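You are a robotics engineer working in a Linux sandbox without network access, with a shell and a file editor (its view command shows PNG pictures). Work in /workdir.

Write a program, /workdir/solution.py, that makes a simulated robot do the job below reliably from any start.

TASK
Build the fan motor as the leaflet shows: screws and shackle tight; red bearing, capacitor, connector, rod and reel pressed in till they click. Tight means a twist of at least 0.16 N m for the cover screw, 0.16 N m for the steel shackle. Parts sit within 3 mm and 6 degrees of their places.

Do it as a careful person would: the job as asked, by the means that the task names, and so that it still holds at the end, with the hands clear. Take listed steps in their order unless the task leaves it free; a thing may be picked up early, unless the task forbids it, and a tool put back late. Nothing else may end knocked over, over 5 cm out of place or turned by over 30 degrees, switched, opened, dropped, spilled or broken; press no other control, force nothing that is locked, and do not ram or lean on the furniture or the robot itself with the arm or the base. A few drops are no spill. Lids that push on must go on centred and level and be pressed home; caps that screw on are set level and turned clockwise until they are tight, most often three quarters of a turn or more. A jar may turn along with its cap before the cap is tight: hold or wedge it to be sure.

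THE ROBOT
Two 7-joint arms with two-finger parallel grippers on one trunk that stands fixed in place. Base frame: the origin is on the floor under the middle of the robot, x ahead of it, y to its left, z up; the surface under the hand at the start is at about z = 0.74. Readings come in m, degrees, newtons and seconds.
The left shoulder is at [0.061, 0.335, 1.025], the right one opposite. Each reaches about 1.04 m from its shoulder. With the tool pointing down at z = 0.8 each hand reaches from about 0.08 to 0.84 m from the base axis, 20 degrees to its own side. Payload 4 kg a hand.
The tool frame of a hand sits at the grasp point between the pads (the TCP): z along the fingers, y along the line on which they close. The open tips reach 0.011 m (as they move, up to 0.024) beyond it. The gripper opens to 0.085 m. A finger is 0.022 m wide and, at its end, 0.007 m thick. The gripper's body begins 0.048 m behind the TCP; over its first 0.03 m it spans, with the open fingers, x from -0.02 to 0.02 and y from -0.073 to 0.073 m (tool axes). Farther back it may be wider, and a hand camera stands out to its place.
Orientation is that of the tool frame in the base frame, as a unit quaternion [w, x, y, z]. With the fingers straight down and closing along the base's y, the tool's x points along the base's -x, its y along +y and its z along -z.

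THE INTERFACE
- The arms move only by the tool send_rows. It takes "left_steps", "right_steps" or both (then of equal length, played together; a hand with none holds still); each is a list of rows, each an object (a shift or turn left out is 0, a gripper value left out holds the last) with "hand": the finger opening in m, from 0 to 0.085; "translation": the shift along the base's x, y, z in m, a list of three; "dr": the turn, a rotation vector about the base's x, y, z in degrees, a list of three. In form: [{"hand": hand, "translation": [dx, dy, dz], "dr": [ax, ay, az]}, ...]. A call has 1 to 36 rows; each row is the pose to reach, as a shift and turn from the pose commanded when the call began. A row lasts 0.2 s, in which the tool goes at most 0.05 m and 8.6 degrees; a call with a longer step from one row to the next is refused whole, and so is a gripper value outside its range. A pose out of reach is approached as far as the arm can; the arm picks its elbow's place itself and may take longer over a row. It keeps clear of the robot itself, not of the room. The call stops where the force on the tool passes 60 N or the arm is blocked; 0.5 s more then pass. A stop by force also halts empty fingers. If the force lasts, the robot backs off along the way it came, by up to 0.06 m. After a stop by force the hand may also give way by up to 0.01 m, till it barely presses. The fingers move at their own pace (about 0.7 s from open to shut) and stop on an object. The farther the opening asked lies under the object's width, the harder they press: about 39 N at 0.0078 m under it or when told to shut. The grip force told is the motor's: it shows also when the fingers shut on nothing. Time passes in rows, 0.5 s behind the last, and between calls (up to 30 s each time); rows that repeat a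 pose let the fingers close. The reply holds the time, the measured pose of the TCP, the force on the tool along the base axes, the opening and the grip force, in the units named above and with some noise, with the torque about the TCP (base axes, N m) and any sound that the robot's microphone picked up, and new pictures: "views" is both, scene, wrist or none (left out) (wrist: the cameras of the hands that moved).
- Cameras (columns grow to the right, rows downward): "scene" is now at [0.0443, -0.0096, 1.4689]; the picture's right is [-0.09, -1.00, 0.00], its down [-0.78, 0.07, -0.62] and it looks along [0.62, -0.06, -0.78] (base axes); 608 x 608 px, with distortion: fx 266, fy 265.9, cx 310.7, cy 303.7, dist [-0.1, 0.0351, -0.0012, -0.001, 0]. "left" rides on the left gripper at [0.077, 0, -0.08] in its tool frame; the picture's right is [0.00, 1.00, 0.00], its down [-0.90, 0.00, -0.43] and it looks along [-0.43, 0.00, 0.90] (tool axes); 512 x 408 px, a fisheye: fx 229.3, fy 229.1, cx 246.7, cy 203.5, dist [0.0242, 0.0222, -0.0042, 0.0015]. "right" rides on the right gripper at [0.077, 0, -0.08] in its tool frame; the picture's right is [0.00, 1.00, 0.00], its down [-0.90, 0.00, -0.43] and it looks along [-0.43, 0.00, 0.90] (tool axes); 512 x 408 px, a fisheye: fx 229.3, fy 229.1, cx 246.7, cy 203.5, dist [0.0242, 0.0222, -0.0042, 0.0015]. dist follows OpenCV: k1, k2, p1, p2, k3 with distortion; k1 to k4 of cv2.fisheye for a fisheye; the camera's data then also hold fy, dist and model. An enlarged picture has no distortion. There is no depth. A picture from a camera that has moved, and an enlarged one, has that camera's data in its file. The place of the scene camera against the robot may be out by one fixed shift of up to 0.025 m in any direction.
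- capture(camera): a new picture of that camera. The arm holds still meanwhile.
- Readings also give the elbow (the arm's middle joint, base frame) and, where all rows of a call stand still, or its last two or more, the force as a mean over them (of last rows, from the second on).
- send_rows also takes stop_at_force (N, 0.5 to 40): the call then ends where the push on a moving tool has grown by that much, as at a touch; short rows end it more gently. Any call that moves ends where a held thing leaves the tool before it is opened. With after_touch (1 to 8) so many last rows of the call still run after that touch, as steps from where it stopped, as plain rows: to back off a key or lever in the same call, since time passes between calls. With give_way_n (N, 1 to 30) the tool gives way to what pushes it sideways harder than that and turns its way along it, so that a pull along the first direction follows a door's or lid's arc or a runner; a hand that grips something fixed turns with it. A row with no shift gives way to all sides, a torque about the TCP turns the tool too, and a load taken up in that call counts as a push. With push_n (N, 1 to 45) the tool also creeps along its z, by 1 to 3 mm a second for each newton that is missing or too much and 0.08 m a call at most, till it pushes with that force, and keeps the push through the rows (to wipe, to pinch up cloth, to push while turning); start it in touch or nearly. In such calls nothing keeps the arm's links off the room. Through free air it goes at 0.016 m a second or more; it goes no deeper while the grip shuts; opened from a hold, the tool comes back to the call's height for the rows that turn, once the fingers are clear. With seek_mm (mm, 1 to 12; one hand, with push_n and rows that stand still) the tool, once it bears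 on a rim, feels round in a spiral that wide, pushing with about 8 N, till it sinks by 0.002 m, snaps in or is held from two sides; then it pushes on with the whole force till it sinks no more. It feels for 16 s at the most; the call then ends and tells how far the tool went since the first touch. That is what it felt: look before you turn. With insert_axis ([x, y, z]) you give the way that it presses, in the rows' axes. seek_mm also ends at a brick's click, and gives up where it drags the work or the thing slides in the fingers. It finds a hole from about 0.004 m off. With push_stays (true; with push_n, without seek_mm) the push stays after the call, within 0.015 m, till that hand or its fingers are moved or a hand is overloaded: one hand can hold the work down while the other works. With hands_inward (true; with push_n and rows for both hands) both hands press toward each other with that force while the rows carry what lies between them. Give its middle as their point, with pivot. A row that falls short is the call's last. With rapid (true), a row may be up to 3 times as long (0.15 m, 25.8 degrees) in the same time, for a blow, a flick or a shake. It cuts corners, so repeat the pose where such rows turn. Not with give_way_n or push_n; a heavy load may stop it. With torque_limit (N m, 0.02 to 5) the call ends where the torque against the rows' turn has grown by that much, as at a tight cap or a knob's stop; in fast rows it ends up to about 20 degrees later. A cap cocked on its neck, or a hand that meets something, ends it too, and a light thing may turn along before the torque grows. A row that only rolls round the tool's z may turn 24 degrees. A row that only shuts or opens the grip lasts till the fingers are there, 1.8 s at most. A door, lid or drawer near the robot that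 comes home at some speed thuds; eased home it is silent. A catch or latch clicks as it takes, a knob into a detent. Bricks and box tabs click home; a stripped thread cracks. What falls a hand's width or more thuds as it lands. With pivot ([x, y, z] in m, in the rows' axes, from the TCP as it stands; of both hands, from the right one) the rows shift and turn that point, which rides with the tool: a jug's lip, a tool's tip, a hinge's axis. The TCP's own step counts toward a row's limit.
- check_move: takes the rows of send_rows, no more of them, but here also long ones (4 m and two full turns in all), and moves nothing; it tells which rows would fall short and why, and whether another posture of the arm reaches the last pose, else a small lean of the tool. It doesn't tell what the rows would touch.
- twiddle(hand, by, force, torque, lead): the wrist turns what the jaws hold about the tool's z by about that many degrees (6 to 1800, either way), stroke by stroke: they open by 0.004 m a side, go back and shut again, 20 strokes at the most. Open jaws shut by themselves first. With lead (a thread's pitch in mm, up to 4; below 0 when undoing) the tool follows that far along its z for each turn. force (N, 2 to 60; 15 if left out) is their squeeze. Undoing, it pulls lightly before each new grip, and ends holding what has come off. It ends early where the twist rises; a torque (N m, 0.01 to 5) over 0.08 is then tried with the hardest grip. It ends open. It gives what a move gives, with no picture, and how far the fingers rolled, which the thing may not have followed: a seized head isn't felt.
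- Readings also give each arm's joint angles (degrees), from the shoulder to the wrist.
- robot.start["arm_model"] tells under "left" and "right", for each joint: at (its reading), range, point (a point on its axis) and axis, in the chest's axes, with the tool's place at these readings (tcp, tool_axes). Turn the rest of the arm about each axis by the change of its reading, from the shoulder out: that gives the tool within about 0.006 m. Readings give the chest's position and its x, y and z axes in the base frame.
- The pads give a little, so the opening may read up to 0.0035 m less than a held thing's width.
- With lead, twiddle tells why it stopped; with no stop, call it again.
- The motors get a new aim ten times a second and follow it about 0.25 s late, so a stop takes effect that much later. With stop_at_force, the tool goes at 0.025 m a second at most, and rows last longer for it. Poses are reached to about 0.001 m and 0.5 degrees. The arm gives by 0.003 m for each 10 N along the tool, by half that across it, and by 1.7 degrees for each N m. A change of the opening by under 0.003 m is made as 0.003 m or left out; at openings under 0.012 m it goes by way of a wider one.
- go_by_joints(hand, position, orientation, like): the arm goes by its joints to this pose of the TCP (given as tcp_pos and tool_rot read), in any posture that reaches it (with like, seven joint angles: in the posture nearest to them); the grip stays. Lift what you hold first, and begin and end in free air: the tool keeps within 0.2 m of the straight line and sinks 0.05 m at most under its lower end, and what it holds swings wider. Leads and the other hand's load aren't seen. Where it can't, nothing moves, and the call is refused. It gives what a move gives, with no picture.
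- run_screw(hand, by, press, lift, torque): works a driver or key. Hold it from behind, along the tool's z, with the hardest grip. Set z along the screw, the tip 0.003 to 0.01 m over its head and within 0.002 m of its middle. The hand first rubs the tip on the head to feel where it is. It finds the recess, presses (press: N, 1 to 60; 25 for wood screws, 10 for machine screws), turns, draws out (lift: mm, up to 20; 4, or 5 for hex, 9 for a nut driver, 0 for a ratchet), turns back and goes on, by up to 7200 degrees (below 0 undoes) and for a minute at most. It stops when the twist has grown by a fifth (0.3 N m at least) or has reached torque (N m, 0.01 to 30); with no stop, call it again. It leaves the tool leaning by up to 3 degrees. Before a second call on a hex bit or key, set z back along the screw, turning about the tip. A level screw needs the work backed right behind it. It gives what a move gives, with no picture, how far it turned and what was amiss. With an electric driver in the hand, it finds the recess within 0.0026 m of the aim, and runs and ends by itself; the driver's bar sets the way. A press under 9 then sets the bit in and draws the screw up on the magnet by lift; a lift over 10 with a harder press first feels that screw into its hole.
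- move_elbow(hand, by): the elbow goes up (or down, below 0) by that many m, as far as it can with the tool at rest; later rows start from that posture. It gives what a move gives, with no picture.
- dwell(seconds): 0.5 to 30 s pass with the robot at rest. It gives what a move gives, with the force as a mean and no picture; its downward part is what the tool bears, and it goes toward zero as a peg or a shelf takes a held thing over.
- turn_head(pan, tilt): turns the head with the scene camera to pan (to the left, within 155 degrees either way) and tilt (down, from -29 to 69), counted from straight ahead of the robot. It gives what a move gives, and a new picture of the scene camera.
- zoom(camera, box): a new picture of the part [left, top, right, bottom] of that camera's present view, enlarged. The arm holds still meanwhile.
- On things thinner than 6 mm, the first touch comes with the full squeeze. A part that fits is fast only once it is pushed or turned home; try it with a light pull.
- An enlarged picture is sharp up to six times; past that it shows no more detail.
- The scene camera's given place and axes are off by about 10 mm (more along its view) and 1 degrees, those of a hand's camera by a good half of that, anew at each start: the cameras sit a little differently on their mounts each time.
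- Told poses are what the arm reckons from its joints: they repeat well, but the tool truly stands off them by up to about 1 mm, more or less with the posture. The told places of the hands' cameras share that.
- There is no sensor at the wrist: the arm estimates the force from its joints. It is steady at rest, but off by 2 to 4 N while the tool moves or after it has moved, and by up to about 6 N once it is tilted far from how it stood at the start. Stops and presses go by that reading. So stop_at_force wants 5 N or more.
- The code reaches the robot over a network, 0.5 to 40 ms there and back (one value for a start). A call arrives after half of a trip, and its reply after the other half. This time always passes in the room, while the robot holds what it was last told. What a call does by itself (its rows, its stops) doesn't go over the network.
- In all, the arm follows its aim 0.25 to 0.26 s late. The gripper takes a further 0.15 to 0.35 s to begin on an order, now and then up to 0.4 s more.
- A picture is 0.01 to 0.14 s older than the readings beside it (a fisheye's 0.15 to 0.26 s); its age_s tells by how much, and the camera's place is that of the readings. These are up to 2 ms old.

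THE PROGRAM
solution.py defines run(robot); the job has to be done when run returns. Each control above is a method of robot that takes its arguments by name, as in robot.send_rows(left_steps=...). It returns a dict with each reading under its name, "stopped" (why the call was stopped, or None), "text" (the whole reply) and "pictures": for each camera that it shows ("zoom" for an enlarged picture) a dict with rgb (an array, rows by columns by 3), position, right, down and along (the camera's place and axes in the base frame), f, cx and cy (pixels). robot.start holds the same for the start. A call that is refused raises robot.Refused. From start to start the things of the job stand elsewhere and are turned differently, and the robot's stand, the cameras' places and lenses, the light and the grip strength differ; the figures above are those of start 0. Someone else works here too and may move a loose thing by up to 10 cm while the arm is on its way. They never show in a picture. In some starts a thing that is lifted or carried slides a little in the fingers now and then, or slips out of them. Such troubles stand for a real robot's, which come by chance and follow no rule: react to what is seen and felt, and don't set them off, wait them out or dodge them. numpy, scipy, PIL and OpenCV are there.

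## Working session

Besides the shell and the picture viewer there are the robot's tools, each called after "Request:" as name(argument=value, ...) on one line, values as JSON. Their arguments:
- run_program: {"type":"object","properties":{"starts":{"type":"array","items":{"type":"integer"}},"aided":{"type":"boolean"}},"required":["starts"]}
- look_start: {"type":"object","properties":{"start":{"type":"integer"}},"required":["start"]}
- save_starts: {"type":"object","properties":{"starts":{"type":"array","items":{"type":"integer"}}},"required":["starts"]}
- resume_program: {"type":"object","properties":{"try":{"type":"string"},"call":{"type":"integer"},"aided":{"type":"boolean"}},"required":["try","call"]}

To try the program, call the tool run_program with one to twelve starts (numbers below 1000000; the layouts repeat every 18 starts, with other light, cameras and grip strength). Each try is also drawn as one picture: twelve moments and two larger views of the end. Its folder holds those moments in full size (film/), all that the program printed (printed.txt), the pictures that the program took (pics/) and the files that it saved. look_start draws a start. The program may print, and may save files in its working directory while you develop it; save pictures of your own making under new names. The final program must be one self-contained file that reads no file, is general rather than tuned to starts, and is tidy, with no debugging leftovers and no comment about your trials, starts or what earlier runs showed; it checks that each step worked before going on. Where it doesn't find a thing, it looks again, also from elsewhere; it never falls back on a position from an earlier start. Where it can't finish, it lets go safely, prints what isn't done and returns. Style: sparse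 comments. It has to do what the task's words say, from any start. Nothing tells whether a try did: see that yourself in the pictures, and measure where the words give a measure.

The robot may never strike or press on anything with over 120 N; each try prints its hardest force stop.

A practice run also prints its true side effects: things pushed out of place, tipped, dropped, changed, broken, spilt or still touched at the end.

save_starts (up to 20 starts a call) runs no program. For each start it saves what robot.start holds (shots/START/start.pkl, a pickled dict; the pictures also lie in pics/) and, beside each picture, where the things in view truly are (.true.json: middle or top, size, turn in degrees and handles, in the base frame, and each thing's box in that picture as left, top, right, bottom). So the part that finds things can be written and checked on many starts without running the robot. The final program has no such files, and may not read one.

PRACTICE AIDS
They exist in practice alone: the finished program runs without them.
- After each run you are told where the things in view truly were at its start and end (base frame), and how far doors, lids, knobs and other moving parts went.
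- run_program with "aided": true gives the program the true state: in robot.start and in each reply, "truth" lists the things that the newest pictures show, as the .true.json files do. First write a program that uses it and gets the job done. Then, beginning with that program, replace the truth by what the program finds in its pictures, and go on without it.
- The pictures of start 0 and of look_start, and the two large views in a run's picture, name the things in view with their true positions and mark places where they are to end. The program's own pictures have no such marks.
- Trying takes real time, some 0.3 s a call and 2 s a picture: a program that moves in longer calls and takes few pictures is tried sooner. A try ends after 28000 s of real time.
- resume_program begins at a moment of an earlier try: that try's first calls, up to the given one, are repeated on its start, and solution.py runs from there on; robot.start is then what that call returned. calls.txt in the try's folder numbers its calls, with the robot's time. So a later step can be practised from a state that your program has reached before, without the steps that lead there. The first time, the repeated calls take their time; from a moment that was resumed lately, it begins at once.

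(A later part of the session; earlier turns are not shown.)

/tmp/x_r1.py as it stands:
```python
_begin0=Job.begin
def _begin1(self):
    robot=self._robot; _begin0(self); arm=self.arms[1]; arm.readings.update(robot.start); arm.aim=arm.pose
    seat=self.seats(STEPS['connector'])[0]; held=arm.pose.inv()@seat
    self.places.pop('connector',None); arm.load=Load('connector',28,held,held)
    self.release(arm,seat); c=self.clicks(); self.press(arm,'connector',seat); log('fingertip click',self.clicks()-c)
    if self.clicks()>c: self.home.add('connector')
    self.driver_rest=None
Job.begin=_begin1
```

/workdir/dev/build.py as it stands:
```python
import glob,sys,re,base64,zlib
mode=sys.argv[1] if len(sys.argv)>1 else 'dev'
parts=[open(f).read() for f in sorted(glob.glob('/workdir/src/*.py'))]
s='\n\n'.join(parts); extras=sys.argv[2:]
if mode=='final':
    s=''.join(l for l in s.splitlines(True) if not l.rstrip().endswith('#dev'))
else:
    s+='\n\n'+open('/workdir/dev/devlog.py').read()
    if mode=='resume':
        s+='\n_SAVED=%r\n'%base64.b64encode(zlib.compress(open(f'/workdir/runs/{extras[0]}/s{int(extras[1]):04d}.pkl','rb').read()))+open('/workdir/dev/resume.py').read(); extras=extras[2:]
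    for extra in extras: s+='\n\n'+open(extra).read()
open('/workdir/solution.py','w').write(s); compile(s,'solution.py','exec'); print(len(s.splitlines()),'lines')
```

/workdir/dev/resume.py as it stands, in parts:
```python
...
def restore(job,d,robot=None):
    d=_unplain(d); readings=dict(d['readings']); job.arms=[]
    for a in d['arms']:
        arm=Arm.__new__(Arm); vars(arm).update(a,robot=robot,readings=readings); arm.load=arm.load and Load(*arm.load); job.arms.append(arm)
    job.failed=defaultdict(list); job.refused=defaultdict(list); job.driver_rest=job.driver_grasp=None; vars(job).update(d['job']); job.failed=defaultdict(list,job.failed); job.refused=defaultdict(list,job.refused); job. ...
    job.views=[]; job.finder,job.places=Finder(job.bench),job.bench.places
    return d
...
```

Request:
resume_program(try="034_start61", call=1088, aided=true)

```text
start 61: the program ran to its end; ended at 1966 s after 21 calls; force stops 0; side effects: none; picture: runs/039_start61/film.png
truly, at the start (base frame, m): rotor ring middle [0.392, 0.387, 0.759], turned -5.0 degrees; copper stator middle [0.573, 0.193, 0.802], turned 167.0 degrees; brass spacer middle [0.422, -0.148, 0.756], turned -164.0 degrees; blue bearing middle [0.531, -0.133, 0.757], turned 17.0 degrees; top motor cover middle [0.522, -0.265, 0.769], turned -90.0 degrees; white bracket middle [0.384, 0.16, 0.763], turned -90.0 degrees; brown canopy middle [0.564, 0.335, 0.791], turned -90.0 degrees; red bearing middle [0.584, 0.075, 0.757], turned -90.0 degrees; cover screw middle [0.296, -0.36, 0.743], turned 157.0 degrees; cover screw middle [0.394, -0.2, 0.76], turned -90.0 degrees; cover screw middle [0.394, -0.235, 0.76], turned -90.0 degrees; yellow capacitor middle [0.38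, -0.127, 0.76], turned 25.0 degrees; green connector middle [0.297, -0.08, 0.753], turned 163.0 degrees; short down rod middle [0.584, -0.115, 0.821], turned -90.0 degrees; steel shackle middle [0.394, -0.345, 0.777], turned -90.0 degrees; rubber reel middle [0.394, -0.29, 0.769], turned -90.0 degrees
truly, at the end (base frame, m): copper stator middle [0.436, 0.011, 0.804], turned 165.0 degrees; top motor cover middle [0.429, 0.013, 0.798], turned -100.0 degrees; white bracket middle [0.435, 0.011, 0.82], turned -102.0 degrees; brown canopy middle [0.564, 0.336, 0.791], turned -90.0 degrees; cover screw middle [0.464, -0.068, 0.781], turned 97.0 degrees; cover screw middle [0.352, 0.026, 0.781], turned 1.0 degrees; cover screw middle [0.49, 0.077, 0.781], turned -171.0 degrees; yellow capacitor middle [0.38, -0.126, 0.76], turned -174.0 degrees; green connector middle [0.441, 0.035, 0.83], turned -102.0 degrees; short down rod middle [0.584, -0.114, 0.821], turned -90.0 degrees; steel shackle middle [0.394, -0.344, 0.777], turned -90.0 degrees; rubber reel middle [0.394, -0.289, 0.769], turned -90.0 degrees; lower motor cover middle [0.428, 0.013, 0.766], turned -100.0 degrees; fan job board middle [0.47, 0.011, 0.754], turned -90.0 degrees; fan leaflet middle [0.792, 0.092, 0.873], turned -85.0 degrees; cross screwdriver middle [0.338, -0.263, 0.767], turned -90.0 degrees
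Traceback (most recent call last):
  File "solution.py", line 2493, in run
    try: _run(robot)
         ~~~~^^^^^^^
  File "solution.py", line 2426, in run
    job.build()
    ~~~~~~~~~^^
  File "solution.py", line 2417, in build
    return self.fit(UPPER_STEPS)
           ~~~~~~~~^^^^^^^^^^^^^
  File "solution.py", line 2405, in fit
    self.attempt(f"fitting the {step.name}", lambda: self.mount(step), 14)
    ~~~~~~~~~~~~^^^^^^^^^^^^^^^^^^^^^^^^^^^^^^^^^^^^^^^^^^^^^^^^^^^^^^^^^^
  File "solution.py", line 2013, in attempt
    if action():
       ~~~~~~^^
  File "solution.py", line 2405, in <lambda>
    self.attempt(f"fitting the {step.name}", lambda: self.mount(step), 14)
                                                     ~~~~~~~~~~^^^^^^
  File "solution.py", line 2513, in <lambda>
    _mount=Job.mount; Job.mount=lambda self,step: step.name in self.mounted or _mount(self,step)
                                                                               ~~~~~~^^^^^^^^^^^
  File "solution.py", line 2037, in mount
    self.locate(name, self.seats(step), step.host)
    ~~~~~~~~~~~^^^^^^^^^^^^^^^^^^^^^^^^^^^^^^^^^^^
  File "solution.py", line 1671, in locate
    if name in self.places and self.study(name, seats, host):
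                               ~~~~~~~~~~^^^^^^^^^^^^^^^^^^^
  File "solution.py", line 1662, in study
    found = self.finder.study(views, name, seat, host, self.least(name), LIKELY * (0.75 if name in self.home else 1))
                                                       ~~~~~~~~~~^^^^^^
  File "solution.py", line 1642, in least
    return LIKELY if self.searches[name] else SURE.get(name, LIKELY)
                     ~~~~~~~~~~~~~^^^^^^
KeyError: 'connector'

END sim 1965.9 real 96
```

```bash
cd /workdir; d=$(ls -d runs/* | tail -1); echo $d; grep -E "==|lowered|pushed|pressed|on top|heard|plan|stroke|misfit|TROUBLE|finger|Error|File|study" $d/log.txt | cut -c1-190
```

```text
runs/039_start61
1949s c1070 k201   on top [0.1 1.1 0. ]
1956s c1075 k201     heard: snap
1956s c1076 k201   pressed [-0.8  1.5 -1.2] [ 0.4  1.6 19.8] 1
1960s c1078 k201 fingertip click 1
1960s c1078 k201 == tightening the screws
1960s c1078 k201 == fitting the connector
  File "solution.py", line 2493, in run
  File "solution.py", line 2426, in run
  File "solution.py", line 2417, in build
  File "solution.py", line 2405, in fit
  File "solution.py", line 2013, in attempt
  File "solution.py", line 2405, in <lambda>
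  File "solution.py", line 2513, in <lambda>
  File "solution.py", line 2037, in mount
  File "solution.py", line 1671, in locate
    if name in self.places and self.study(name, seats, host):
  File "solution.py", line 1662, in study
    found = self.finder.study(views, name, seat, host, self.least(name), LIKELY * (0.75 if name in self.home else 1))
  File "solution.py", line 1642, in least
KeyError: 'connector'
```

```bash
cd /workdir; sed -i 's/job.refused=defaultdict(list,job.refused);/job.refused=defaultdict(list,job.refused); job.searches=Counter(job.searches); job.presses=Counter(job.presses);/' dev/resume.py; python3 dev/build.py resume 034_start61 1062 /tmp/x_r1.py
```

```text
2529 lines
```

Request:
resume_program(try="034_start61", call=1088, aided=true)

```text
start 61: the program ran to its end; ended at 2481 s after 331 calls; force stops 0; side effects: none; picture: runs/040_start61/film.png
truly, at the start (base frame, m): rotor ring middle [0.392, 0.387, 0.759], turned -5.0 degrees; copper stator middle [0.573, 0.193, 0.802], turned 167.0 degrees; brass spacer middle [0.422, -0.148, 0.756], turned -164.0 degrees; blue bearing middle [0.531, -0.133, 0.757], turned 17.0 degrees; top motor cover middle [0.522, -0.265, 0.769], turned -90.0 degrees; white bracket middle [0.384, 0.16, 0.763], turned -90.0 degrees; brown canopy middle [0.564, 0.335, 0.791], turned -90.0 degrees; red bearing middle [0.584, 0.075, 0.757], turned -90.0 degrees; cover screw middle [0.296, -0.36, 0.743], turned 157.0 degrees; cover screw middle [0.394, -0.2, 0.76], turned -90.0 degrees; cover screw middle [0.394, -0.235, 0.76], turned -90.0 degrees; yellow capacitor middle [0.38, -0.127, 0.76], turned 25.0 degrees; green connector middle [0.297, -0.08, 0.753], turned 163.0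 degrees; short down rod middle [0.584, -0.115, 0.821], turned -90.0 degrees; steel shackle middle [0.394, -0.345, 0.777], turned -90.0 degrees; rubber reel middle [0.394, -0.29, 0.769], turned -90.0 degrees
truly, at the end (base frame, m): copper stator middle [0.436, 0.011, 0.804], turned 166.0 degrees; top motor cover middle [0.429, 0.012, 0.798], turned -100.0 degrees; white bracket middle [0.436, 0.012, 0.82], turned -98.0 degrees; brown canopy middle [0.436, 0.012, 0.855], turned -98.0 degrees; cover screw middle [0.464, -0.069, 0.781], turned 97.0 degrees; yellow capacitor middle [0.432, -0.014, 0.834], turned 81.0 degrees; green connector middle [0.439, 0.036, 0.83], turned -98.0 degrees; short down rod middle [0.436, 0.011, 0.9], turned -80.0 degrees; steel shackle middle [0.436, 0.011, 0.981], turned -98.0 degrees; rubber reel middle [0.436, 0.011, 0.996], turned -97.0 degrees; cross screwdriver middle [0.339, -0.263, 0.767], turned -90.0 degrees
The fan motor is built.
END sim 2480.5 real 1530
```

```bash
cd /workdir; d=$(ls -d runs/* | tail -1); echo $d; grep -E "==|lowered|pushed|pressed|on top|heard|plan|stroke|misfit|TROUBLE|finger|Error|File" $d/log.txt | cut -c1-210
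```

```text
runs/040_start61
1949s c1070 k201   on top [0.1 1.1 0. ]
1956s c1075 k201     heard: snap
1956s c1076 k201   pressed [-0.8  1.  -1.1] [ 0.8  1.2 19.8] 1
1960s c1078 k201 fingertip click 1
1960s c1078 k201 == tightening the screws
1960s c1078 k201 == fitting the connector
1966s c1083 k203 misfit connector 0.38 [1.  0.8 0.9] 0.79 -0.41 True
1966s c1083 k203 == fitting the capacitor
1974s c1088 k205 misfit capacitor 30.77 [ -39.8 -106.4  -60. ] 90.00 -57.52 False
1980s c1091 k205 plan capacitor left False 26.00 [ -3.  -18.4  13. ] [-0. -0. -1.] [-0. -0. -1.] [441.5 262.3 760.7]
2011s c1111 k208 == fitting the capacitor
2019s c1117 k210 misfit capacitor 66.02 [ 10.3 274.8 -59.9] 90.00 -140.00 False
2026s c1121 k210 plan capacitor right False 36.00 [ -0.  -18.5  32.4] [-0.3  0.6 -0.8] [-0.4  0.7 -0.6] [ 480.  -259.   752.2]
2066s c1146 k213 == fitting the capacitor
2074s c1154 k215 misfit capacitor 62.77 [  49.6 -246.1  -68.5] 0.00 39.11 False
2074s c1156 k215 plan capacitor right True 36.00 [ 0.   0.  30.6] [-0. -0. -1.] [ 0.  0. -1.] [433.4 -13.8 820.7]
2104s c1176 k220   lowered 7 [-0.8 -1.3 -0.6] -3 3.80 [-0.9 -1.7  2.8]
2108s c1178 k220     heard: snap
2108s c1178 k220   pushed [-1.5 -2.6 -2.5] [ 0.1 -2.  17.8] 3
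2112s c1181 k220 == fitting the capacitor
2118s c1187 k222 misfit capacitor 0.31 [ 1.3  0.7 -0.3] 1.13 0.39 True
2118s c1187 k222 == fitting the rod
2125s c1192 k224 misfit rod 48.36 [ 147.7 -124.9  -78.6] 0.00 8.87 False
2125s c1194 k224 plan rod right True 20.50 [  0.    0.  118.7] [-0.  0. -1.] [-0. -0. -1.] [437.   11.8 830.9]
2158s c1216 k229   lowered 7 [ 0.3 -0.   1.2] -3 6.80 [-1.2 -2.   2.6]
2161s c1218 k229     heard: snap
2161s c1218 k229   pushed [-1.4 -1.6  0.2] [ 0.5 -0.3 17.7] 4
2165s c1221 k229 == fitting the rod
2170s c1227 k231 misfit rod 0.13 [-0.3  0.  -0.3] 0.30 -5.67 True
2170s c1227 k231 == fitting the canopy
2182s c1233 k233 misfit canopy 87.14 [128.9 323.9 -64. ] 0.00 10.94 False
2182s c1235 k233 plan canopy left True 35.80 [ 0.   0.  86.6] [ 0. -0. -1.] [-0. -0. -1.] [436.3  12.1 816.4]
2219s c1256 k238   lowered 7 [-0.1  0.7 18.4] 18.75 21.05 [ 2.   0.5 -1.7]
2222s c1258 k238 == fitting the canopy
2233s c1267 k240 misfit canopy 0.19 [ 0.6  0.7 -0.8] 0.38 2.41 False
2233s c1267 k240 == fitting the shackle
2247s c1274 k242 misfit shackle 89.54 [ -41.3 -356.4 -203.5] 1.52 10.19 False
2247s c1276 k242 plan shackle right True 29.00 [ 0.   0.  45.2] [-0. -0. -1.] [ 0. -0. -1.] [436.6  12.  956.4]
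2284s c1298 k247   lowered 7 [0.2 0.9 5.3] -3 6.80 [-0.3 -2.1  3.3]
2305s c1310 k247   stroke 152.60 136.70 0 [-0.1 -1.9 -0.9] None [-1.7 -4.5  5.1] 0.08 -109.10 [436.7  10.7 985.7] t0 err [-0.3 -1.3  0.7] T t0 y107.0 z960
2318s c1314 k247   stroke 176.70 157.70 136.70 [-0.8 -1.4 -1.1] None [-3.1 -4.1  4.7] -0.06 -106.00 [436.1  11.2 985.5] t0 err [ 0.1 -0.8  1.5] T t0 y-70.0 z959
2333s c1318 k247   stroke 179.60 159.90 294.40 [-0.6 -0.8 -2. ] None [-0.9 -2.5  3.9] 0.00 -105.30 [436.4  11.8 984.6] t1 err [-0.6 -0.2  0.6] T t0 y110.0 z958
2348s c1322 k247   stroke 180.00 160.10 454.30 [-0.5 -0.7 -2.9] None [-2.6 -2.   4.1] 0.01 -105.10 [436.6  11.9 983.7] t1 err [-0.4 -0.1  0.7] T t0 y-69.0 z958
2363s c1326 k247   stroke 180.00 160.20 614.40 [-0.3 -0.9 -4.1] None [-1.8 -2.6  3.3] -0.08 -105.20 [436.8  11.8 982.5] t1 err [-0.2 -0.2  0.5] T t0 y110.0 z957
2380s c1330 k247   stroke 179.80 159.60 774.60 [-0.6 -1.1 -5.5] None [-1.4 -2.7  2.4] -0.03 -104.80 [436.6  11.5 981.1] t1 err [-0.4 -0.5  0.1] T t0 y-70.0 z956
2389s c1334 k247   stroke 179.80 20.70 934.20 [ 0.1 -1.1 -5.9] stopped in row 5 (right hand): the torqu [ 0.2 -1.7  1.9] -0.22 34.10 [436.5  11.5 980.7] t1 err [ 0.5 -0.5 -0.3] T t0 y-93.0 z956
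2393s c1337 k247   stroke 44 4.60 954.90 [-0.2 -0.1 -5.9] stopped in row 4 (right hand): the torqu [ 0.1 -2.   1.8] -0.23 29.80 [436.3  12.5 980.7] t1 err [ 0.3  0.5 -0.3] T t0 y-98.0 z956
2397s c1340 k247   stroke 44 1.00 959.50 [-0.5 -0.1 -5.9] stopped in row 3 (right hand): the torqu [ 0.2 -2.1  1.5] -0.09 29.00 [436.   12.6 980.7] t1 err [ 1.   0.6 -0.3] T t0 y-99.0 z956
2409s c1348 k247 == fitting the shackle
2412s c1353 k249 misfit shackle 0.10 [-0.  -0.4  0.1] 0.49 1.96 True
2412s c1353 k249 == fitting the reel
2427s c1358 k251 misfit reel 75.90 [ -41.4 -303.3 -226.8] 90.13 7.76 False
2427s c1360 k251 plan reel right True 33.40 [18.9  0.  18. ] [-0.  0. -1.] [-0. -0. -1.] [418.9  14.9 995.8]
2457s c1379 k256   lowered 7 [ 0.4  0.8 -0.8] -3 4.80 [-0.6 -2.2  6.3]
2460s c1381 k256     heard: snap
2460s c1381 k256   pushed [-2.  -0.9 -0.7] [ 0.5 -2.2 18.2] 5
2465s c1384 k256 == fitting the reel
2472s c1390 k258 misfit reel 0.43 [ 0.3 -0.2  0.8] 89.09 1.37 True
```

```bash
cd /workdir; cat dev/x_cap.py; sed -i 's/92/112/' dev/x_cap.py; python3 dev/build.py dev dev/x_cap.py
```

```text
_CAP=92*60
2499 lines
```

Request:
run_program(starts=[72,73,74,75,76,78,80,81,82,83,84,85], aided=true)

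```text
start 72: the program ran to its end; ended at 2619 s after 1600 calls; force stops 0; side effects: none; picture: runs/041_start72/film.png
truly, at the start (base frame, m): rotor ring middle [0.413, 0.305, 0.758], turned 176.0 degrees; copper stator middle [0.554, 0.09, 0.802], turned -90.0 degrees; brass spacer middle [0.501, -0.206, 0.756], turned -141.0 degrees; blue bearing middle [0.6, -0.09, 0.757], turned 28.0 degrees; top motor cover middle [0.522, -0.365, 0.769], turned -90.0 degrees; white bracket middle [0.384, 0.06, 0.763], turned -90.0 degrees; brown canopy middle [0.6, 0.229, 0.791], turned 13.0 degrees; red bearing middle [0.584, -0.025, 0.757], turned -90.0 degrees; cover screw middle [0.416, -0.443, 0.755], turned -64.0 degrees; cover screw middle [0.417, -0.5, 0.743], turned 8.0 degrees; yellow capacitor middle [0.55, -0.121, 0.76], turned 25.0 degrees; green connector middle [0.325, -0.217, 0.758], turned 89.0 degrees; short down rod middle [0.584, -0.215, 0.821], turned -90.0 degrees; steel shackle middle [0.47, -0.511, 0.755], turned 175.0 degrees; rubber reel middle [0.394, -0.39, 0.769], turned -90.0 degrees; cross screwdriver middle [0.337, -0.365, 0.767], turned -90.0 degrees
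truly, at the end (base frame, m): rotor ring middle [0.435, -0.09, 0.781], turned 174.0 degrees; copper stator middle [0.435, -0.089, 0.804], turned -91.0 degrees; brass spacer middle [0.435, -0.089, 0.796], turned -126.0 degrees; blue bearing middle [0.435, -0.09, 0.805], turned 26.0 degrees; top motor cover middle [0.428, -0.089, 0.798], turned -91.0 degrees; white bracket middle [0.435, -0.089, 0.82], turned -91.0 degrees; brown canopy middle [0.435, -0.09, 0.855], turned 12.0 degrees; red bearing middle [0.435, -0.089, 0.761], turned -90.0 degrees; cover screw middle [0.476, -0.164, 0.781], turned 115.0 degrees; cover screw middle [0.479, -0.016, 0.781], turned 54.0 degrees; cover screw middle [0.35, -0.088, 0.781], turned 137.0 degrees; yellow capacitor middle [0.434, -0.114, 0.834], turned -91.0 degrees; green connector middle [0.436, -0.064, 0.83], turned -91.0 degrees; short down rod middle [0.435, -0.089, 0.9], turned -89.0 degrees; steel shackle middle [0.435, -0.089, 0.981], turned 92.0 degrees; rubber reel middle [0.435, -0.089, 0.996], turned -85.0 degrees
fitting the stator: the left arm stopped: stopped in row 3 (left hand): the held thing left the tool; the commanded pose is now the measured one
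fitting the cover: the right arm stopped: stopped in row 4 (right hand): the held thing left the tool; the commanded pose is now the measured one
fitting the screw 1: the right arm stopped: stopped in row 5 (right hand): the held thing left the tool; the commanded pose is now the measured one
fitting the capacitor: the left arm stopped: stopped in row 10 (left hand): the held thing left the tool; the commanded pose is now the measured one
The fan motor is built.
END sim 2619.0 real 4481

start 73: the program ran to its end; ended at 2295 s after 1340 calls; force stops 0; side effects: none; picture: runs/041_start73/film.png
truly, at the start (base frame, m): rotor ring middle [0.317, 0.451, 0.759], turned 123.0 degrees; copper stator middle [0.504, 0.29, 0.802], turned -90.0 degrees; brass spacer middle [0.251, 0.086, 0.75], turned 5.0 degrees; blue bearing middle [0.498, 0.121, 0.757], turned 4.0 degrees; top motor cover middle [0.472, -0.165, 0.769], turned -90.0 degrees; white bracket middle [0.334, 0.26, 0.763], turned -90.0 degrees; brown canopy middle [0.514, 0.435, 0.791], turned -90.0 degrees; red bearing middle [0.412, 0.292, 0.757], turned 178.0 degrees; cover screw middle [0.272, 0.128, 0.755], turned -105.0 degrees; cover screw middle [0.344, -0.1, 0.76], turned -90.0 degrees; cover screw middle [0.479, -0.274, 0.755], turned -88.0 degrees; yellow capacitor middle [0.319, -0.298, 0.748], turned 91.0 degrees; green connector middle [0.441, -0.016, 0.758], turned -179.0 degrees; short down rod middle [0.534, -0.015, 0.821], turned -90.0 degrees; steel shackle middle [0.344, -0.245, 0.777], turned -90.0 degrees; rubber reel middle [0.386, -0.338, 0.757], turned -2.0 degrees
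truly, at the end (base frame, m): rotor ring middle [0.384, 0.109, 0.781], turned 55.0 degrees; copper stator middle [0.384, 0.109, 0.804], turned -108.0 degrees; brass spacer middle [0.384, 0.109, 0.796], turned -20.0 degrees; blue bearing middle [0.384, 0.109, 0.805], turned -14.0 degrees; top motor cover middle [0.377, 0.11, 0.798], turned -95.0 degrees; white bracket middle [0.384, 0.11, 0.82], turned -105.0 degrees; brown canopy middle [0.384, 0.109, 0.855], turned -114.0 degrees; red bearing middle [0.384, 0.109, 0.761], turned 169.0 degrees; cover screw middle [0.42, 0.032, 0.781], turned 88.0 degrees; cover screw middle [0.3, 0.117, 0.781], turned 0.0 degrees; cover screw middle [0.434, 0.179, 0.781], turned -154.0 degrees; yellow capacitor middle [0.378, 0.085, 0.834], turned -106.0 degrees; green connector middle [0.391, 0.133, 0.83], turned 74.0 degrees; short down rod middle [0.384, 0.109, 0.9], turned -99.0 degrees; steel shackle middle [0.384, 0.109, 0.981], turned -109.0 degrees; rubber reel middle [0.384, 0.109, 0.996], turned -108.0 degrees
The fan motor is built.
END sim 2294.8 real 4113

start 74: the program ran to its end; ended at 2646 s after 1986 calls; force stops 0; side effects: none; picture: runs/041_start74/film.png
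truly, at the start (base frame, m): rotor ring middle [0.402, 0.412, 0.759], turned -92.0 degrees; copper stator middle [0.554, 0.24, 0.802], turned -90.0 degrees; brass spacer middle [0.581, 0.033, 0.756], turned 170.0 degrees; blue bearing middle [0.516, -0.062, 0.757], turned -59.0 degrees; top motor cover middle [0.522, -0.215, 0.769], turned -90.0 degrees; white bracket middle [0.384, 0.21, 0.763], turned -90.0 degrees; brown canopy middle [0.571, 0.406, 0.791], turned 26.0 degrees; red bearing middle [0.584, 0.125, 0.757], turned -90.0 degrees; cover screw middle [0.316, 0.048, 0.756], turned 126.0 degrees; cover screw middle [0.419, -0.174, 0.756], turned 77.0 degrees; cover screw middle [0.496, -0.323, 0.756], turned -144.0 degrees; yellow capacitor middle [0.659, -0.024, 0.753], turned 4.0 degrees; green connector middle [0.386, -0.092, 0.758], turned 78.0 degrees; short down rod middle [0.584, -0.065, 0.821], turned -90.0 degrees; steel shackle middle [0.394, -0.295, 0.777], turned -90.0 degrees; rubber reel middle [0.394, -0.24, 0.769], turned -90.0 degrees
truly, at the end (base frame, m): rotor ring middle [0.434, 0.062, 0.781], turned -94.0 degrees; copper stator middle [0.435, 0.062, 0.805], turned -94.0 degrees; brass spacer middle [0.435, 0.062, 0.796], turned -179.0 degrees; blue bearing middle [0.436, 0.062, 0.805], turned -63.0 degrees; top motor cover middle [0.428, 0.063, 0.798], turned -93.0 degrees; white bracket middle [0.384, 0.211, 0.763], turned -90.0 degrees; brown canopy middle [0.571, 0.407, 0.791], turned 26.0 degrees; red bearing middle [0.435, 0.061, 0.761], turned -94.0 degrees; cover screw middle [0.555, 0.125, 0.755], turned -32.0 degrees; cover screw middle [0.475, -0.014, 0.786], turned -18.0 degrees; cover screw middle [0.48, 0.133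, 0.786], turned 71.0 degrees; yellow capacitor middle [0.659, -0.024, 0.753], turned 4.0 degrees; green connector middle [0.386, -0.091, 0.758], turned 101.0 degrees; short down rod middle [0.584, -0.064, 0.821], turned -90.0 degrees; steel shackle middle [0.394, -0.294, 0.777], turned -90.0 degrees; rubber reel middle [0.394, -0.239, 0.769], turned -90.0 degrees
fitting the blue bearing: the fingers did not close on the blue bearing
fitting the screw 2: the screw 2 does not go into its place
fitting the screw 2: the screw 2 does not go into its place
fitting the screw 2: the screw 2 does not go into its place
fitting the screw 2: the screw 2 does not go into its place
fitting the screw 2: the fingers are in the way of the screw
fitting the screw 2: the fingers are in the way of the screw
fitting the screw 2: the fingers are in the way of the screw
fitting the screw 2: the fingers are in the way of the screw
fitting the screw 3: the fingers did not close on the screw 3
fitting the screw 3: the fingers did not close on the screw 3
Giving up: fitting the screw 3 did not succeed. Not fitted: screw 3, bracket, connector, capacitor, rod, canopy, shackle, reel. Not tight: screw 1, screw 2, screw 3.
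END sim 2645.6 real 4642

start 75: the program ran to its end; ended at 2266 s after 1343 calls; force stops 0; side effects: none; picture: runs/041_start75/film.png
truly, at the start (base frame, m): rotor ring middle [0.404, 0.21, 0.759], turned -90.0 degrees; copper stator middle [0.554, 0.09, 0.802], turned -90.0 degrees; brass spacer middle [0.414, -0.231, 0.756], turned -7.0 degrees; blue bearing middle [0.584, -0.09, 0.757], turned -90.0 degrees; top motor cover middle [0.522, -0.365, 0.769], turned -90.0 degrees; white bracket middle [0.384, 0.06, 0.763], turned -90.0 degrees; brown canopy middle [0.567, 0.315, 0.789], turned 169.0 degrees; red bearing middle [0.584, -0.025, 0.757], turned -90.0 degrees; cover screw middle [0.394, -0.3, 0.76], turned -90.0 degrees; cover screw middle [0.519, -0.491, 0.743], turned -170.0 degrees; yellow capacitor middle [0.487, -0.233, 0.76], turned 24.0 degrees; green connector middle [0.299, -0.178, 0.754], turned -180.0 degrees; short down rod middle [0.584, -0.215, 0.821], turned -90.0 degrees; steel shackle middle [0.394, -0.445, 0.777], turned -90.0 degrees; rubber reel middle [0.394, -0.39, 0.769], turned -90.0 degrees; cross screwdriver middle [0.337, -0.365, 0.767], turned -90.0 degrees
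truly, at the end (base frame, m): rotor ring middle [0.435, -0.088, 0.781], turned -108.0 degrees; copper stator middle [0.435, -0.088, 0.804], turned -98.0 degrees; brass spacer middle [0.435, -0.087, 0.796], turned -20.0 degrees; blue bearing middle [0.435, -0.087, 0.805], turned -98.0 degrees; top motor cover middle [0.428, -0.087, 0.798], turned -92.0 degrees; white bracket middle [0.436, -0.087, 0.82], turned -98.0 degrees; brown canopy middle [0.435, -0.087, 0.855], turned 164.0 degrees; red bearing middle [0.435, -0.088, 0.761], turned -89.0 degrees; cover screw middle [0.475, -0.163, 0.781], turned 86.0 degrees; cover screw middle [0.35, -0.085, 0.781], turned 51.0 degrees; yellow capacitor middle [0.432, -0.113, 0.834], turned 82.0 degrees; green connector middle [0.439, -0.063, 0.83], turned -97.0 degrees; short down rod middle [0.435, -0.088, 0.9], turned -97.0 degrees; steel shackle middle [0.435, -0.088, 0.981], turned -97.0 degrees; rubber reel middle [0.435, -0.088, 0.996], turned -96.0 degrees; cross screwdriver middle [0.338, -0.365, 0.767], turned -89.0 degrees
fitting the screw 3: the screw 3 is no longer where it was
The fan motor is built.
END sim 2265.6 real 4232

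start 76: the program ran to its end; ended at 1637 s after 1195 calls; force stops 0; side effects: none; picture: runs/041_start76/film.png
truly, at the start (base frame, m): rotor ring middle [0.313, 0.253, 0.759], turned 78.0 degrees; copper stator middle [0.504, 0.09, 0.802], turned -90.0 degrees; brass spacer middle [0.602, -0.19, 0.744], turned -54.0 degrees; blue bearing middle [0.496, -0.168, 0.757], turned 15.0 degrees; top motor cover middle [0.472, -0.365, 0.769], turned -90.0 degrees; white bracket middle [0.334, 0.06, 0.763], turned -90.0 degrees; brown canopy middle [0.532, 0.228, 0.791], turned -177.0 degrees; red bearing middle [0.534, -0.025, 0.757], turned -90.0 degrees; cover screw middle [0.252, -0.234, 0.748], turned -175.0 degrees; cover screw middle [0.352, -0.367, 0.755], turned -156.0 degrees; cover screw middle [0.313, -0.498, 0.743], turned -33.0 degrees; yellow capacitor middle [0.491, -0.102, 0.76], turned 32.0 degrees; green connector middle [0.261, -0.155, 0.758], turned 180.0 degrees; short down rod middle [0.534, -0.215, 0.821], turned -90.0 degrees; steel shackle middle [0.344, -0.445, 0.777], turned -90.0 degrees; rubber reel middle [0.418, -0.539, 0.757], turned -178.0 degrees
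truly, at the end (base frame, m): rotor ring middle [0.385, -0.09, 0.781], turned 48.0 degrees; copper stator middle [0.384, -0.09, 0.805], turned -97.0 degrees; brass spacer middle [0.385, -0.091, 0.796], turned -84.0 degrees; blue bearing middle [0.385, -0.091, 0.805], turned 10.0 degrees; top motor cover middle [0.378, -0.09, 0.798], turned -90.0 degrees; white bracket middle [0.334, 0.06, 0.763], turned -90.0 degrees; brown canopy middle [0.532, 0.228, 0.791], turned -177.0 degrees; red bearing middle [0.384, -0.09, 0.761], turned -92.0 degrees; cover screw middle [0.507, -0.021, 0.755], turned 176.0 degrees; cover screw middle [0.427, -0.016, 0.786], turned 80.0 degrees; cover screw middle [0.426, -0.164, 0.786], turned -13.0 degrees; yellow capacitor middle [0.491, -0.102, 0.76], turned -175.0 degrees; green connector middle [0.261, -0.155, 0.758], turned 180.0 degrees; short down rod middle [0.534, -0.215, 0.821], turned -90.0 degrees; steel shackle middle [0.344, -0.445, 0.777], turned -90.0 degrees; rubber reel middle [0.418, -0.539, 0.757], turned -178.0 degrees
fitting the stator: the left arm stopped: stopped in row 5 (left hand): the held thing left the tool; the commanded pose is now the measured one
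fitting the cover: the cover is no longer where it was
fitting the screw 1: the fingers did not close on the screw 1
fitting the screw 2: the fingers did not close on the screw 2
Giving up: fitting the screw 3 did not succeed. Not fitted: screw 3, bracket, connector, capacitor, rod, canopy, shackle, reel. Not tight: screw 1, screw 2, screw 3.
END sim 1637.4 real 2773

start 78: the program ran to its end; ended at 2421 s after 1796 calls; force stops 0; side effects: none; picture: runs/041_start78/film.png
truly, at the start (base frame, m): rotor ring middle [0.423, 0.22, 0.759], turned 17.0 degrees; copper stator middle [0.604, 0.09, 0.802], turned -90.0 degrees; brass spacer middle [0.591, -0.186, 0.756], turned -87.0 degrees; blue bearing middle [0.67, -0.142, 0.757], turned -67.0 degrees; top motor cover middle [0.572, -0.365, 0.769], turned -90.0 degrees; white bracket middle [0.434, 0.06, 0.763], turned -90.0 degrees; brown canopy middle [0.66, 0.315, 0.786], turned -11.0 degrees; red bearing middle [0.634, -0.025, 0.757], turned -90.0 degrees; cover screw middle [0.351, -0.145, 0.743], turned -78.0 degrees; yellow capacitor middle [0.345, -0.075, 0.748], turned 107.0 degrees; green connector middle [0.337, 0.006, 0.749], turned -167.0 degrees; short down rod middle [0.634, -0.215, 0.821], turned -90.0 degrees; steel shackle middle [0.449, -0.463, 0.766], turned -40.0 degrees; rubber reel middle [0.444, -0.39, 0.769], turned -90.0 degrees; cross screwdriver middle [0.387, -0.365, 0.767], turned -90.0 degrees; lower motor cover middle [0.477, -0.09, 0.766], turned -90.0 degrees
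truly, at the end (base frame, m): rotor ring middle [0.485, -0.088, 0.781], turned -11.0 degrees; copper stator middle [0.485, -0.088, 0.805], turned -88.0 degrees; brass spacer middle [0.485, -0.088, 0.796], turned -99.0 degrees; blue bearing middle [0.485, -0.088, 0.805], turned -52.0 degrees; top motor cover middle [0.477, -0.088, 0.798], turned -82.0 degrees; white bracket middle [0.434, 0.06, 0.763], turned -90.0 degrees; brown canopy middle [0.66, 0.315, 0.786], turned -11.0 degrees; red bearing middle [0.485, -0.088, 0.761], turned -91.0 degrees; cover screw middle [0.351, -0.145, 0.743], turned -78.0 degrees; yellow capacitor middle [0.345, -0.075, 0.748], turned 107.0 degrees; green connector middle [0.337, 0.006, 0.749], turned -167.0 degrees; short down rod middle [0.634, -0.214, 0.821], turned -90.0 degrees; steel shackle middle [0.45, -0.463, 0.766], turned -40.0 degrees; rubber reel middle [0.445, -0.39, 0.769], turned -90.0 degrees; cross screwdriver middle [0.388, -0.365, 0.767], turned -90.0 degrees
fitting the screw 1: the fingers did not close on the screw 1
fitting the screw 1: the fingers did not close on the screw 1
fitting the screw 1: the fingers are in the way of the screw
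fitting the screw 1: the screw 1 does not go into its place
fitting the screw 1: the screw 1 does not go into its place
fitting the screw 1: the fingers are in the way of the screw
fitting the screw 2: the screw 2 does not go into its place
fitting the screw 2: the fingers are in the way of the screw
fitting the screw 3: the screw 3 is nowhere to be seen
fitting the screw 3: the screw 3 is nowhere to be seen
fitting the screw 3: the screw 3 is nowhere to be seen
fitting the screw 3: the screw 3 is nowhere to be seen
fitting the screw 3: the screw 3 is nowhere to be seen
fitting the screw 3: the screw 3 is nowhere to be seen
fitting the screw 3: the screw 3 is nowhere to be seen
fitting the screw 3: the screw 3 is nowhere to be seen
fitting the screw 3: the screw 3 is nowhere to be seen
fitting the screw 3: the screw 3 is nowhere to be seen
fitting the screw 3: the screw 3 is nowhere to be seen
fitting the screw 3: the screw 3 is nowhere to be seen
fitting the screw 3: the screw 3 is nowhere to be seen
fitting the screw 3: the screw 3 is nowhere to be seen
Giving up: fitting the screw 3 did not succeed. Not fitted: screw 3, bracket, connector, capacitor, rod, canopy, shackle, reel. Not tight: screw 1, screw 2, screw 3.
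END sim 2421.3 real 4374

start 80: the program ran to its end; ended at 2365 s after 1394 calls; force stops 0; side effects: none; picture: runs/041_start80/film.png
truly, at the start (base frame, m): rotor ring middle [0.527, 0.268, 0.759], turned 1.0 degrees; copper stator middle [0.704, 0.14, 0.802], turned -90.0 degrees; brass spacer middle [0.451, -0.085, 0.75], turned -119.0 degrees; blue bearing middle [0.705, -0.099, 0.757], turned 87.0 degrees; top motor cover middle [0.672, -0.315, 0.769], turned -90.0 degrees; white bracket middle [0.534, 0.11, 0.763], turned -90.0 degrees; brown canopy middle [0.714, 0.285, 0.791], turned -90.0 degrees; red bearing middle [0.609, 0.15, 0.757], turned -24.0 degrees; yellow capacitor middle [0.778, -0.111, 0.76], turned 11.0 degrees; green connector middle [0.463, -0.178, 0.758], turned 114.0 degrees; short down rod middle [0.734, -0.165, 0.821], turned -90.0 degrees; steel shackle middle [0.54, -0.427, 0.766], turned -103.0 degrees; rubber reel middle [0.544, -0.34, 0.769], turned -90.0 degrees; cross screwdriver middle [0.487, -0.315, 0.767], turned -90.0 degrees; lower motor cover middle [0.577, -0.04, 0.766], turned -90.0 degrees; fan job board middle [0.619, -0.04, 0.754], turned -90.0 degrees
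truly, at the end (base frame, m): rotor ring middle [0.585, -0.039, 0.781], turned 1.0 degrees; copper stator middle [0.584, -0.038, 0.804], turned -90.0 degrees; brass spacer middle [0.584, -0.038, 0.796], turned -37.0 degrees; top motor cover middle [0.577, -0.038, 0.798], turned -90.0 degrees; white bracket middle [0.584, -0.038, 0.82], turned -92.0 degrees; brown canopy middle [0.585, -0.038, 0.855], turned -152.0 degrees; red bearing middle [0.584, -0.038, 0.761], turned -22.0 degrees; cover screw middle [0.627, -0.112, 0.781], turned -1.0 degrees; green connector middle [0.585, -0.013, 0.83], turned -92.0 degrees; short down rod middle [0.584, -0.038, 0.9], turned -93.0 degrees; steel shackle middle [0.584, -0.038, 0.981], turned -91.0 degrees; rubber reel middle [0.584, -0.038, 0.996], turned -92.0 degrees; cross screwdriver middle [0.488, -0.315, 0.767], turned -89.0 degrees
fitting the screw 1: the fingers are in the way of the screw
fitting the screw 3: the fingers did not close on the screw 3
The fan motor is built.
END sim 2365.2 real 4173

start 81: the program ran to its end; ended at 2450 s after 1396 calls; force stops 0; side effects: none; picture: runs/041_start81/film.png
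truly, at the start (base frame, m): rotor ring middle [0.461, 0.391, 0.757], turned 69.0 degrees; copper stator middle [0.654, 0.19, 0.802], turned -90.0 degrees; brass spacer middle [0.599, -0.132, 0.756], turned 110.0 degrees; blue bearing middle [0.646, -0.061, 0.757], turned 10.0 degrees; top motor cover middle [0.622, -0.265, 0.769], turned -90.0 degrees; white bracket middle [0.484, 0.16, 0.763], turned -90.0 degrees; brown canopy middle [0.723, 0.392, 0.786], turned 162.0 degrees; red bearing middle [0.504, 0.239, 0.757], turned 20.0 degrees; cover screw middle [0.4, -0.064, 0.743], turned 56.0 degrees; cover screw middle [0.494, -0.2, 0.76], turned -90.0 degrees; cover screw middle [0.494, -0.235, 0.76], turned -90.0 degrees; yellow capacitor middle [0.695, -0.068, 0.76], turned 29.0 degrees; green connector middle [0.496, -0.118, 0.758], turned 5.0 degrees; short down rod middle [0.684, -0.115, 0.821], turned -90.0 degrees; steel shackle middle [0.579, -0.39, 0.763], turned -175.0 degrees; rubber reel middle [0.494, -0.29, 0.769], turned -90.0 degrees
truly, at the end (base frame, m): rotor ring middle [0.536, 0.012, 0.781], turned 74.0 degrees; copper stator middle [0.536, 0.012, 0.804], turned -88.0 degrees; brass spacer middle [0.536, 0.012, 0.796], turned 113.0 degrees; blue bearing middle [0.536, 0.012, 0.805], turned 2.0 degrees; top motor cover middle [0.529, 0.013, 0.798], turned -95.0 degrees; white bracket middle [0.536, 0.012, 0.82], turned -91.0 degrees; brown canopy middle [0.536, 0.012, 0.855], turned 116.0 degrees; red bearing middle [0.535, 0.012, 0.761], turned 16.0 degrees; cover screw middle [0.584, 0.082, 0.781], turned -129.0 degrees; cover screw middle [0.572, -0.065, 0.781], turned 2.0 degrees; cover screw middle [0.451, 0.019, 0.781], turned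 59.0 degrees; yellow capacitor middle [0.536, -0.013, 0.834], turned -92.0 degrees; green connector middle [0.536, 0.037, 0.83], turned -91.0 degrees; short down rod middle [0.536, 0.012, 0.9], turned -92.0 degrees; steel shackle middle [0.536, 0.012, 0.981], turned -90.0 degrees; rubber reel middle [0.536, 0.012, 0.996], turned -92.0 degrees
The fan motor is built.
END sim 2450.4 real 4475

start 82: the program ran to its end; ended at 2188 s after 1305 calls; force stops 0; side effects: none; picture: runs/041_start82/film.png
truly, at the start (base frame, m): rotor ring middle [0.47, 0.417, 0.759], turned -179.0 degrees; copper stator middle [0.604, 0.24, 0.802], turned -90.0 degrees; brass spacer middle [0.634, 0.005, 0.756], turned -90.0 degrees; blue bearing middle [0.634, 0.083, 0.757], turned -27.0 degrees; top motor cover middle [0.572, -0.215, 0.769], turned -90.0 degrees; white bracket middle [0.477, 0.265, 0.762], turned -7.0 degrees; brown canopy middle [0.613, 0.429, 0.791], turned 178.0 degrees; red bearing middle [0.634, 0.142, 0.757], turned -44.0 degrees; cover screw middle [0.388, -0.064, 0.756], turned 127.0 degrees; cover screw middle [0.444, -0.15, 0.76], turned -90.0 degrees; cover screw middle [0.444, -0.185, 0.76], turned -90.0 degrees; yellow capacitor middle [0.552, -0.098, 0.76], turned 24.0 degrees; green connector middle [0.456, -0.072, 0.758], turned -38.0 degrees; short down rod middle [0.634, -0.065, 0.821], turned -90.0 degrees; steel shackle middle [0.444, -0.295, 0.777], turned -90.0 degrees; rubber reel middle [0.444, -0.24, 0.769], turned -90.0 degrees
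truly, at the end (base frame, m): rotor ring middle [0.485, 0.06, 0.781], turned -179.0 degrees; copper stator middle [0.485, 0.06, 0.804], turned -94.0 degrees; brass spacer middle [0.485, 0.059, 0.796], turned -97.0 degrees; blue bearing middle [0.485, 0.059, 0.805], turned -35.0 degrees; top motor cover middle [0.478, 0.06, 0.798], turned -93.0 degrees; white bracket middle [0.485, 0.06, 0.82], turned -95.0 degrees; brown canopy middle [0.485, 0.059, 0.855], turned 174.0 degrees; red bearing middle [0.485, 0.06, 0.761], turned -44.0 degrees; cover screw middle [0.531, 0.132, 0.781], turned -131.0 degrees; cover screw middle [0.4, 0.064, 0.781], turned 49.0 degrees; cover screw middle [0.524, -0.015, 0.781], turned 166.0 degrees; yellow capacitor middle [0.483, 0.035, 0.834], turned 85.0 degrees; green connector middle [0.487, 0.085, 0.83], turned 86.0 degrees; short down rod middle [0.485, 0.06, 0.9], turned -91.0 degrees; steel shackle middle [0.485, 0.06, 0.981], turned -95.0 degrees; rubber reel middle [0.485, 0.06, 0.996], turned -94.0 degrees
fitting the screw 1: the fingers are in the way of the screw
The fan motor is built.
END sim 2188.1 real 4019

start 83: the program ran to its end; ended at 2098 s after 1216 calls; force stops 0; side effects: none; picture: runs/041_start83/film.png
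truly, at the start (base frame, m): rotor ring middle [0.382, 0.33, 0.759], turned -11.0 degrees; copper stator middle [0.554, 0.14, 0.802], turned -90.0 degrees; brass spacer middle [0.296, -0.028, 0.744], turned -119.0 degrees; blue bearing middle [0.608, -0.111, 0.757], turned 76.0 degrees; top motor cover middle [0.522, -0.315, 0.769], turned -90.0 degrees; white bracket middle [0.421, 0.137, 0.762], turned 120.0 degrees; brown canopy middle [0.617, 0.349, 0.786], turned 31.0 degrees; red bearing middle [0.584, 0.025, 0.757], turned -90.0 degrees; cover screw middle [0.538, -0.074, 0.755], turned -70.0 degrees; cover screw middle [0.394, -0.25, 0.76], turned -90.0 degrees; cover screw middle [0.394, -0.285, 0.76], turned -90.0 degrees; yellow capacitor middle [0.315, -0.171, 0.76], turned -177.0 degrees; green connector middle [0.289, -0.096, 0.746], turned 170.0 degrees; short down rod middle [0.584, -0.165, 0.821], turned -90.0 degrees; steel shackle middle [0.394, -0.395, 0.777], turned -90.0 degrees; rubber reel middle [0.394, -0.34, 0.769], turned -90.0 degrees
truly, at the end (base frame, m): rotor ring middle [0.434, -0.038, 0.781], turned -13.0 degrees; copper stator middle [0.434, -0.038, 0.804], turned -94.0 degrees; brass spacer middle [0.434, -0.037, 0.796], turned -137.0 degrees; blue bearing middle [0.434, -0.037, 0.805], turned 118.0 degrees; top motor cover middle [0.428, -0.037, 0.798], turned -91.0 degrees; white bracket middle [0.434, -0.037, 0.82], turned -95.0 degrees; brown canopy middle [0.434, -0.037, 0.855], turned 6.0 degrees; red bearing middle [0.435, -0.038, 0.761], turned -94.0 degrees; cover screw middle [0.475, -0.113, 0.781], turned 84.0 degrees; yellow capacitor middle [0.432, -0.063, 0.834], turned -94.0 degrees; green connector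 middle [0.437, -0.013, 0.83], turned -95.0 degrees; short down rod middle [0.434, -0.038, 0.9], turned -93.0 degrees; steel shackle middle [0.434, -0.038, 0.981], turned -92.0 degrees; rubber reel middle [0.434, -0.038, 0.996], turned -93.0 degrees; cross screwdriver middle [0.34, -0.314, 0.767], turned -89.0 degrees
The fan motor is built.
END sim 2097.7 real 3889

start 84: the program ran to its end; ended at 2704 s after 1558 calls; force stops 0; side effects: none; picture: runs/041_start84/film.png
truly, at the start (base frame, m): rotor ring middle [0.354, 0.31, 0.759], turned -90.0 degrees; copper stator middle [0.504, 0.19, 0.802], turned -90.0 degrees; brass spacer middle [0.516, -0.066, 0.756], turned -119.0 degrees; blue bearing middle [0.534, 0.01, 0.757], turned -90.0 degrees; top motor cover middle [0.472, -0.265, 0.769], turned -90.0 degrees; white bracket middle [0.334, 0.16, 0.763], turned -90.0 degrees; brown canopy middle [0.531, 0.366, 0.791], turned -173.0 degrees; red bearing middle [0.531, 0.09, 0.757], turned 72.0 degrees; cover screw middle [0.272, 0.053, 0.755], turned 62.0 degrees; cover screw middle [0.475, -0.371, 0.755], turned -82.0 degrees; cover screw middle [0.383, -0.389, 0.748], turned -121.0 degrees; yellow capacitor middle [0.454, -0.14, 0.76], turned 23.0 degrees; green connector middle [0.244, -0.016, 0.749], turned -176.0 degrees; short down rod middle [0.534, -0.115, 0.821], turned -90.0 degrees; steel shackle middle [0.344, -0.345, 0.777], turned -90.0 degrees; rubber reel middle [0.344, -0.29, 0.769], turned -90.0 degrees
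truly, at the end (base frame, m): rotor ring middle [0.385, 0.008, 0.781], turned -177.0 degrees; copper stator middle [0.385, 0.009, 0.805], turned -131.0 degrees; brass spacer middle [0.386, 0.009, 0.796], turned -135.0 degrees; blue bearing middle [0.386, 0.008, 0.805], turned -129.0 degrees; top motor cover middle [0.38, 0.012, 0.798], turned -129.0 degrees; white bracket middle [0.335, 0.16, 0.763], turned -90.0 degrees; brown canopy middle [0.532, 0.366, 0.791], turned -173.0 degrees; red bearing middle [0.385, 0.009, 0.761], turned 32.0 degrees; cover screw middle [0.465, 0.038, 0.781], turned -166.0 degrees; cover screw middle [0.319, 0.063, 0.781], turned -154.0 degrees; cover screw middle [0.371, -0.075, 0.781], turned 74.0 degrees; yellow capacitor middle [0.454, -0.14, 0.76], turned -174.0 degrees; green connector middle [0.244, -0.016, 0.749], turned -176.0 degrees; short down rod middle [0.534, -0.115, 0.821], turned -90.0 degrees; steel shackle middle [0.344, -0.345, 0.777], turned -90.0 degrees; rubber reel middle [0.344, -0.29, 0.769], turned -90.0 degrees
fitting the screw 1: the screw 1 is no longer where it was
Giving up: the screws do not get tight. Not fitted: screw 3, bracket, connector, capacitor, rod, canopy, shackle, reel. Not tight: screw 3.
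END sim 2704.4 real 4833

start 85: the program ran to its end; ended at 2483 s after 1370 calls; force stops 0; side effects: none; picture: runs/041_start85/film.png
truly, at the start (base frame, m): rotor ring middle [0.366, 0.433, 0.759], turned 130.0 degrees; copper stator middle [0.554, 0.24, 0.802], turned -90.0 degrees; brass spacer middle [0.574, -0.021, 0.756], turned -2.0 degrees; blue bearing middle [0.584, 0.06, 0.757], turned -90.0 degrees; top motor cover middle [0.522, -0.215, 0.769], turned -90.0 degrees; white bracket middle [0.428, 0.22, 0.762], turned -5.0 degrees; brown canopy middle [0.596, 0.394, 0.791], turned -168.0 degrees; red bearing middle [0.584, 0.125, 0.757], turned -90.0 degrees; yellow capacitor middle [0.3, -0.024, 0.756], turned 180.0 degrees; green connector middle [0.364, -0.065, 0.761], turned -90.0 degrees; short down rod middle [0.584, -0.065, 0.821], turned -90.0 degrees; steel shackle middle [0.503, -0.338, 0.764], turned -179.0 degrees; rubber reel middle [0.394, -0.24, 0.769], turned -90.0 degrees; lower motor cover middle [0.427, 0.06, 0.766], turned -90.0 degrees; cross screwdriver middle [0.337, -0.215, 0.767], turned -90.0 degrees; fan job board middle [0.469, 0.06, 0.754], turned -90.0 degrees
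truly, at the end (base frame, m): rotor ring middle [0.436, 0.058, 0.781], turned 54.0 degrees; copper stator middle [0.436, 0.059, 0.805], turned -116.0 degrees; brass spacer middle [0.436, 0.059, 0.796], turned -32.0 degrees; blue bearing middle [0.436, 0.058, 0.805], turned -116.0 degrees; top motor cover middle [0.43, 0.061, 0.798], turned -116.0 degrees; white bracket middle [0.43, 0.221, 0.762], turned -5.0 degrees; brown canopy middle [0.597, 0.394, 0.791], turned -168.0 degrees; red bearing middle [0.436, 0.059, 0.761], turned -118.0 degrees; cover screw middle [0.441, -0.026, 0.781], turned 84.0 degrees; yellow capacitor middle [0.16, 0.03, 0.054], turned -153.0 degrees; green connector middle [0.365, -0.064, 0.761], turned -90.0 degrees; short down rod middle [0.461, 0.343, 0.821], turned -90.0 degrees; steel shackle middle [0.504, -0.339, 0.763], turned 180.0 degrees; rubber reel middle [0.395, -0.239, 0.769], turned -90.0 degrees; cross screwdriver middle [0.338, -0.216, 0.767], turned -88.0 degrees
Giving up: the screws do not get tight. Not fitted: screw 1, bracket, connector, capacitor, rod, canopy, shackle, reel. Not tight: screw 1.
END sim 2482.9 real 4556
```

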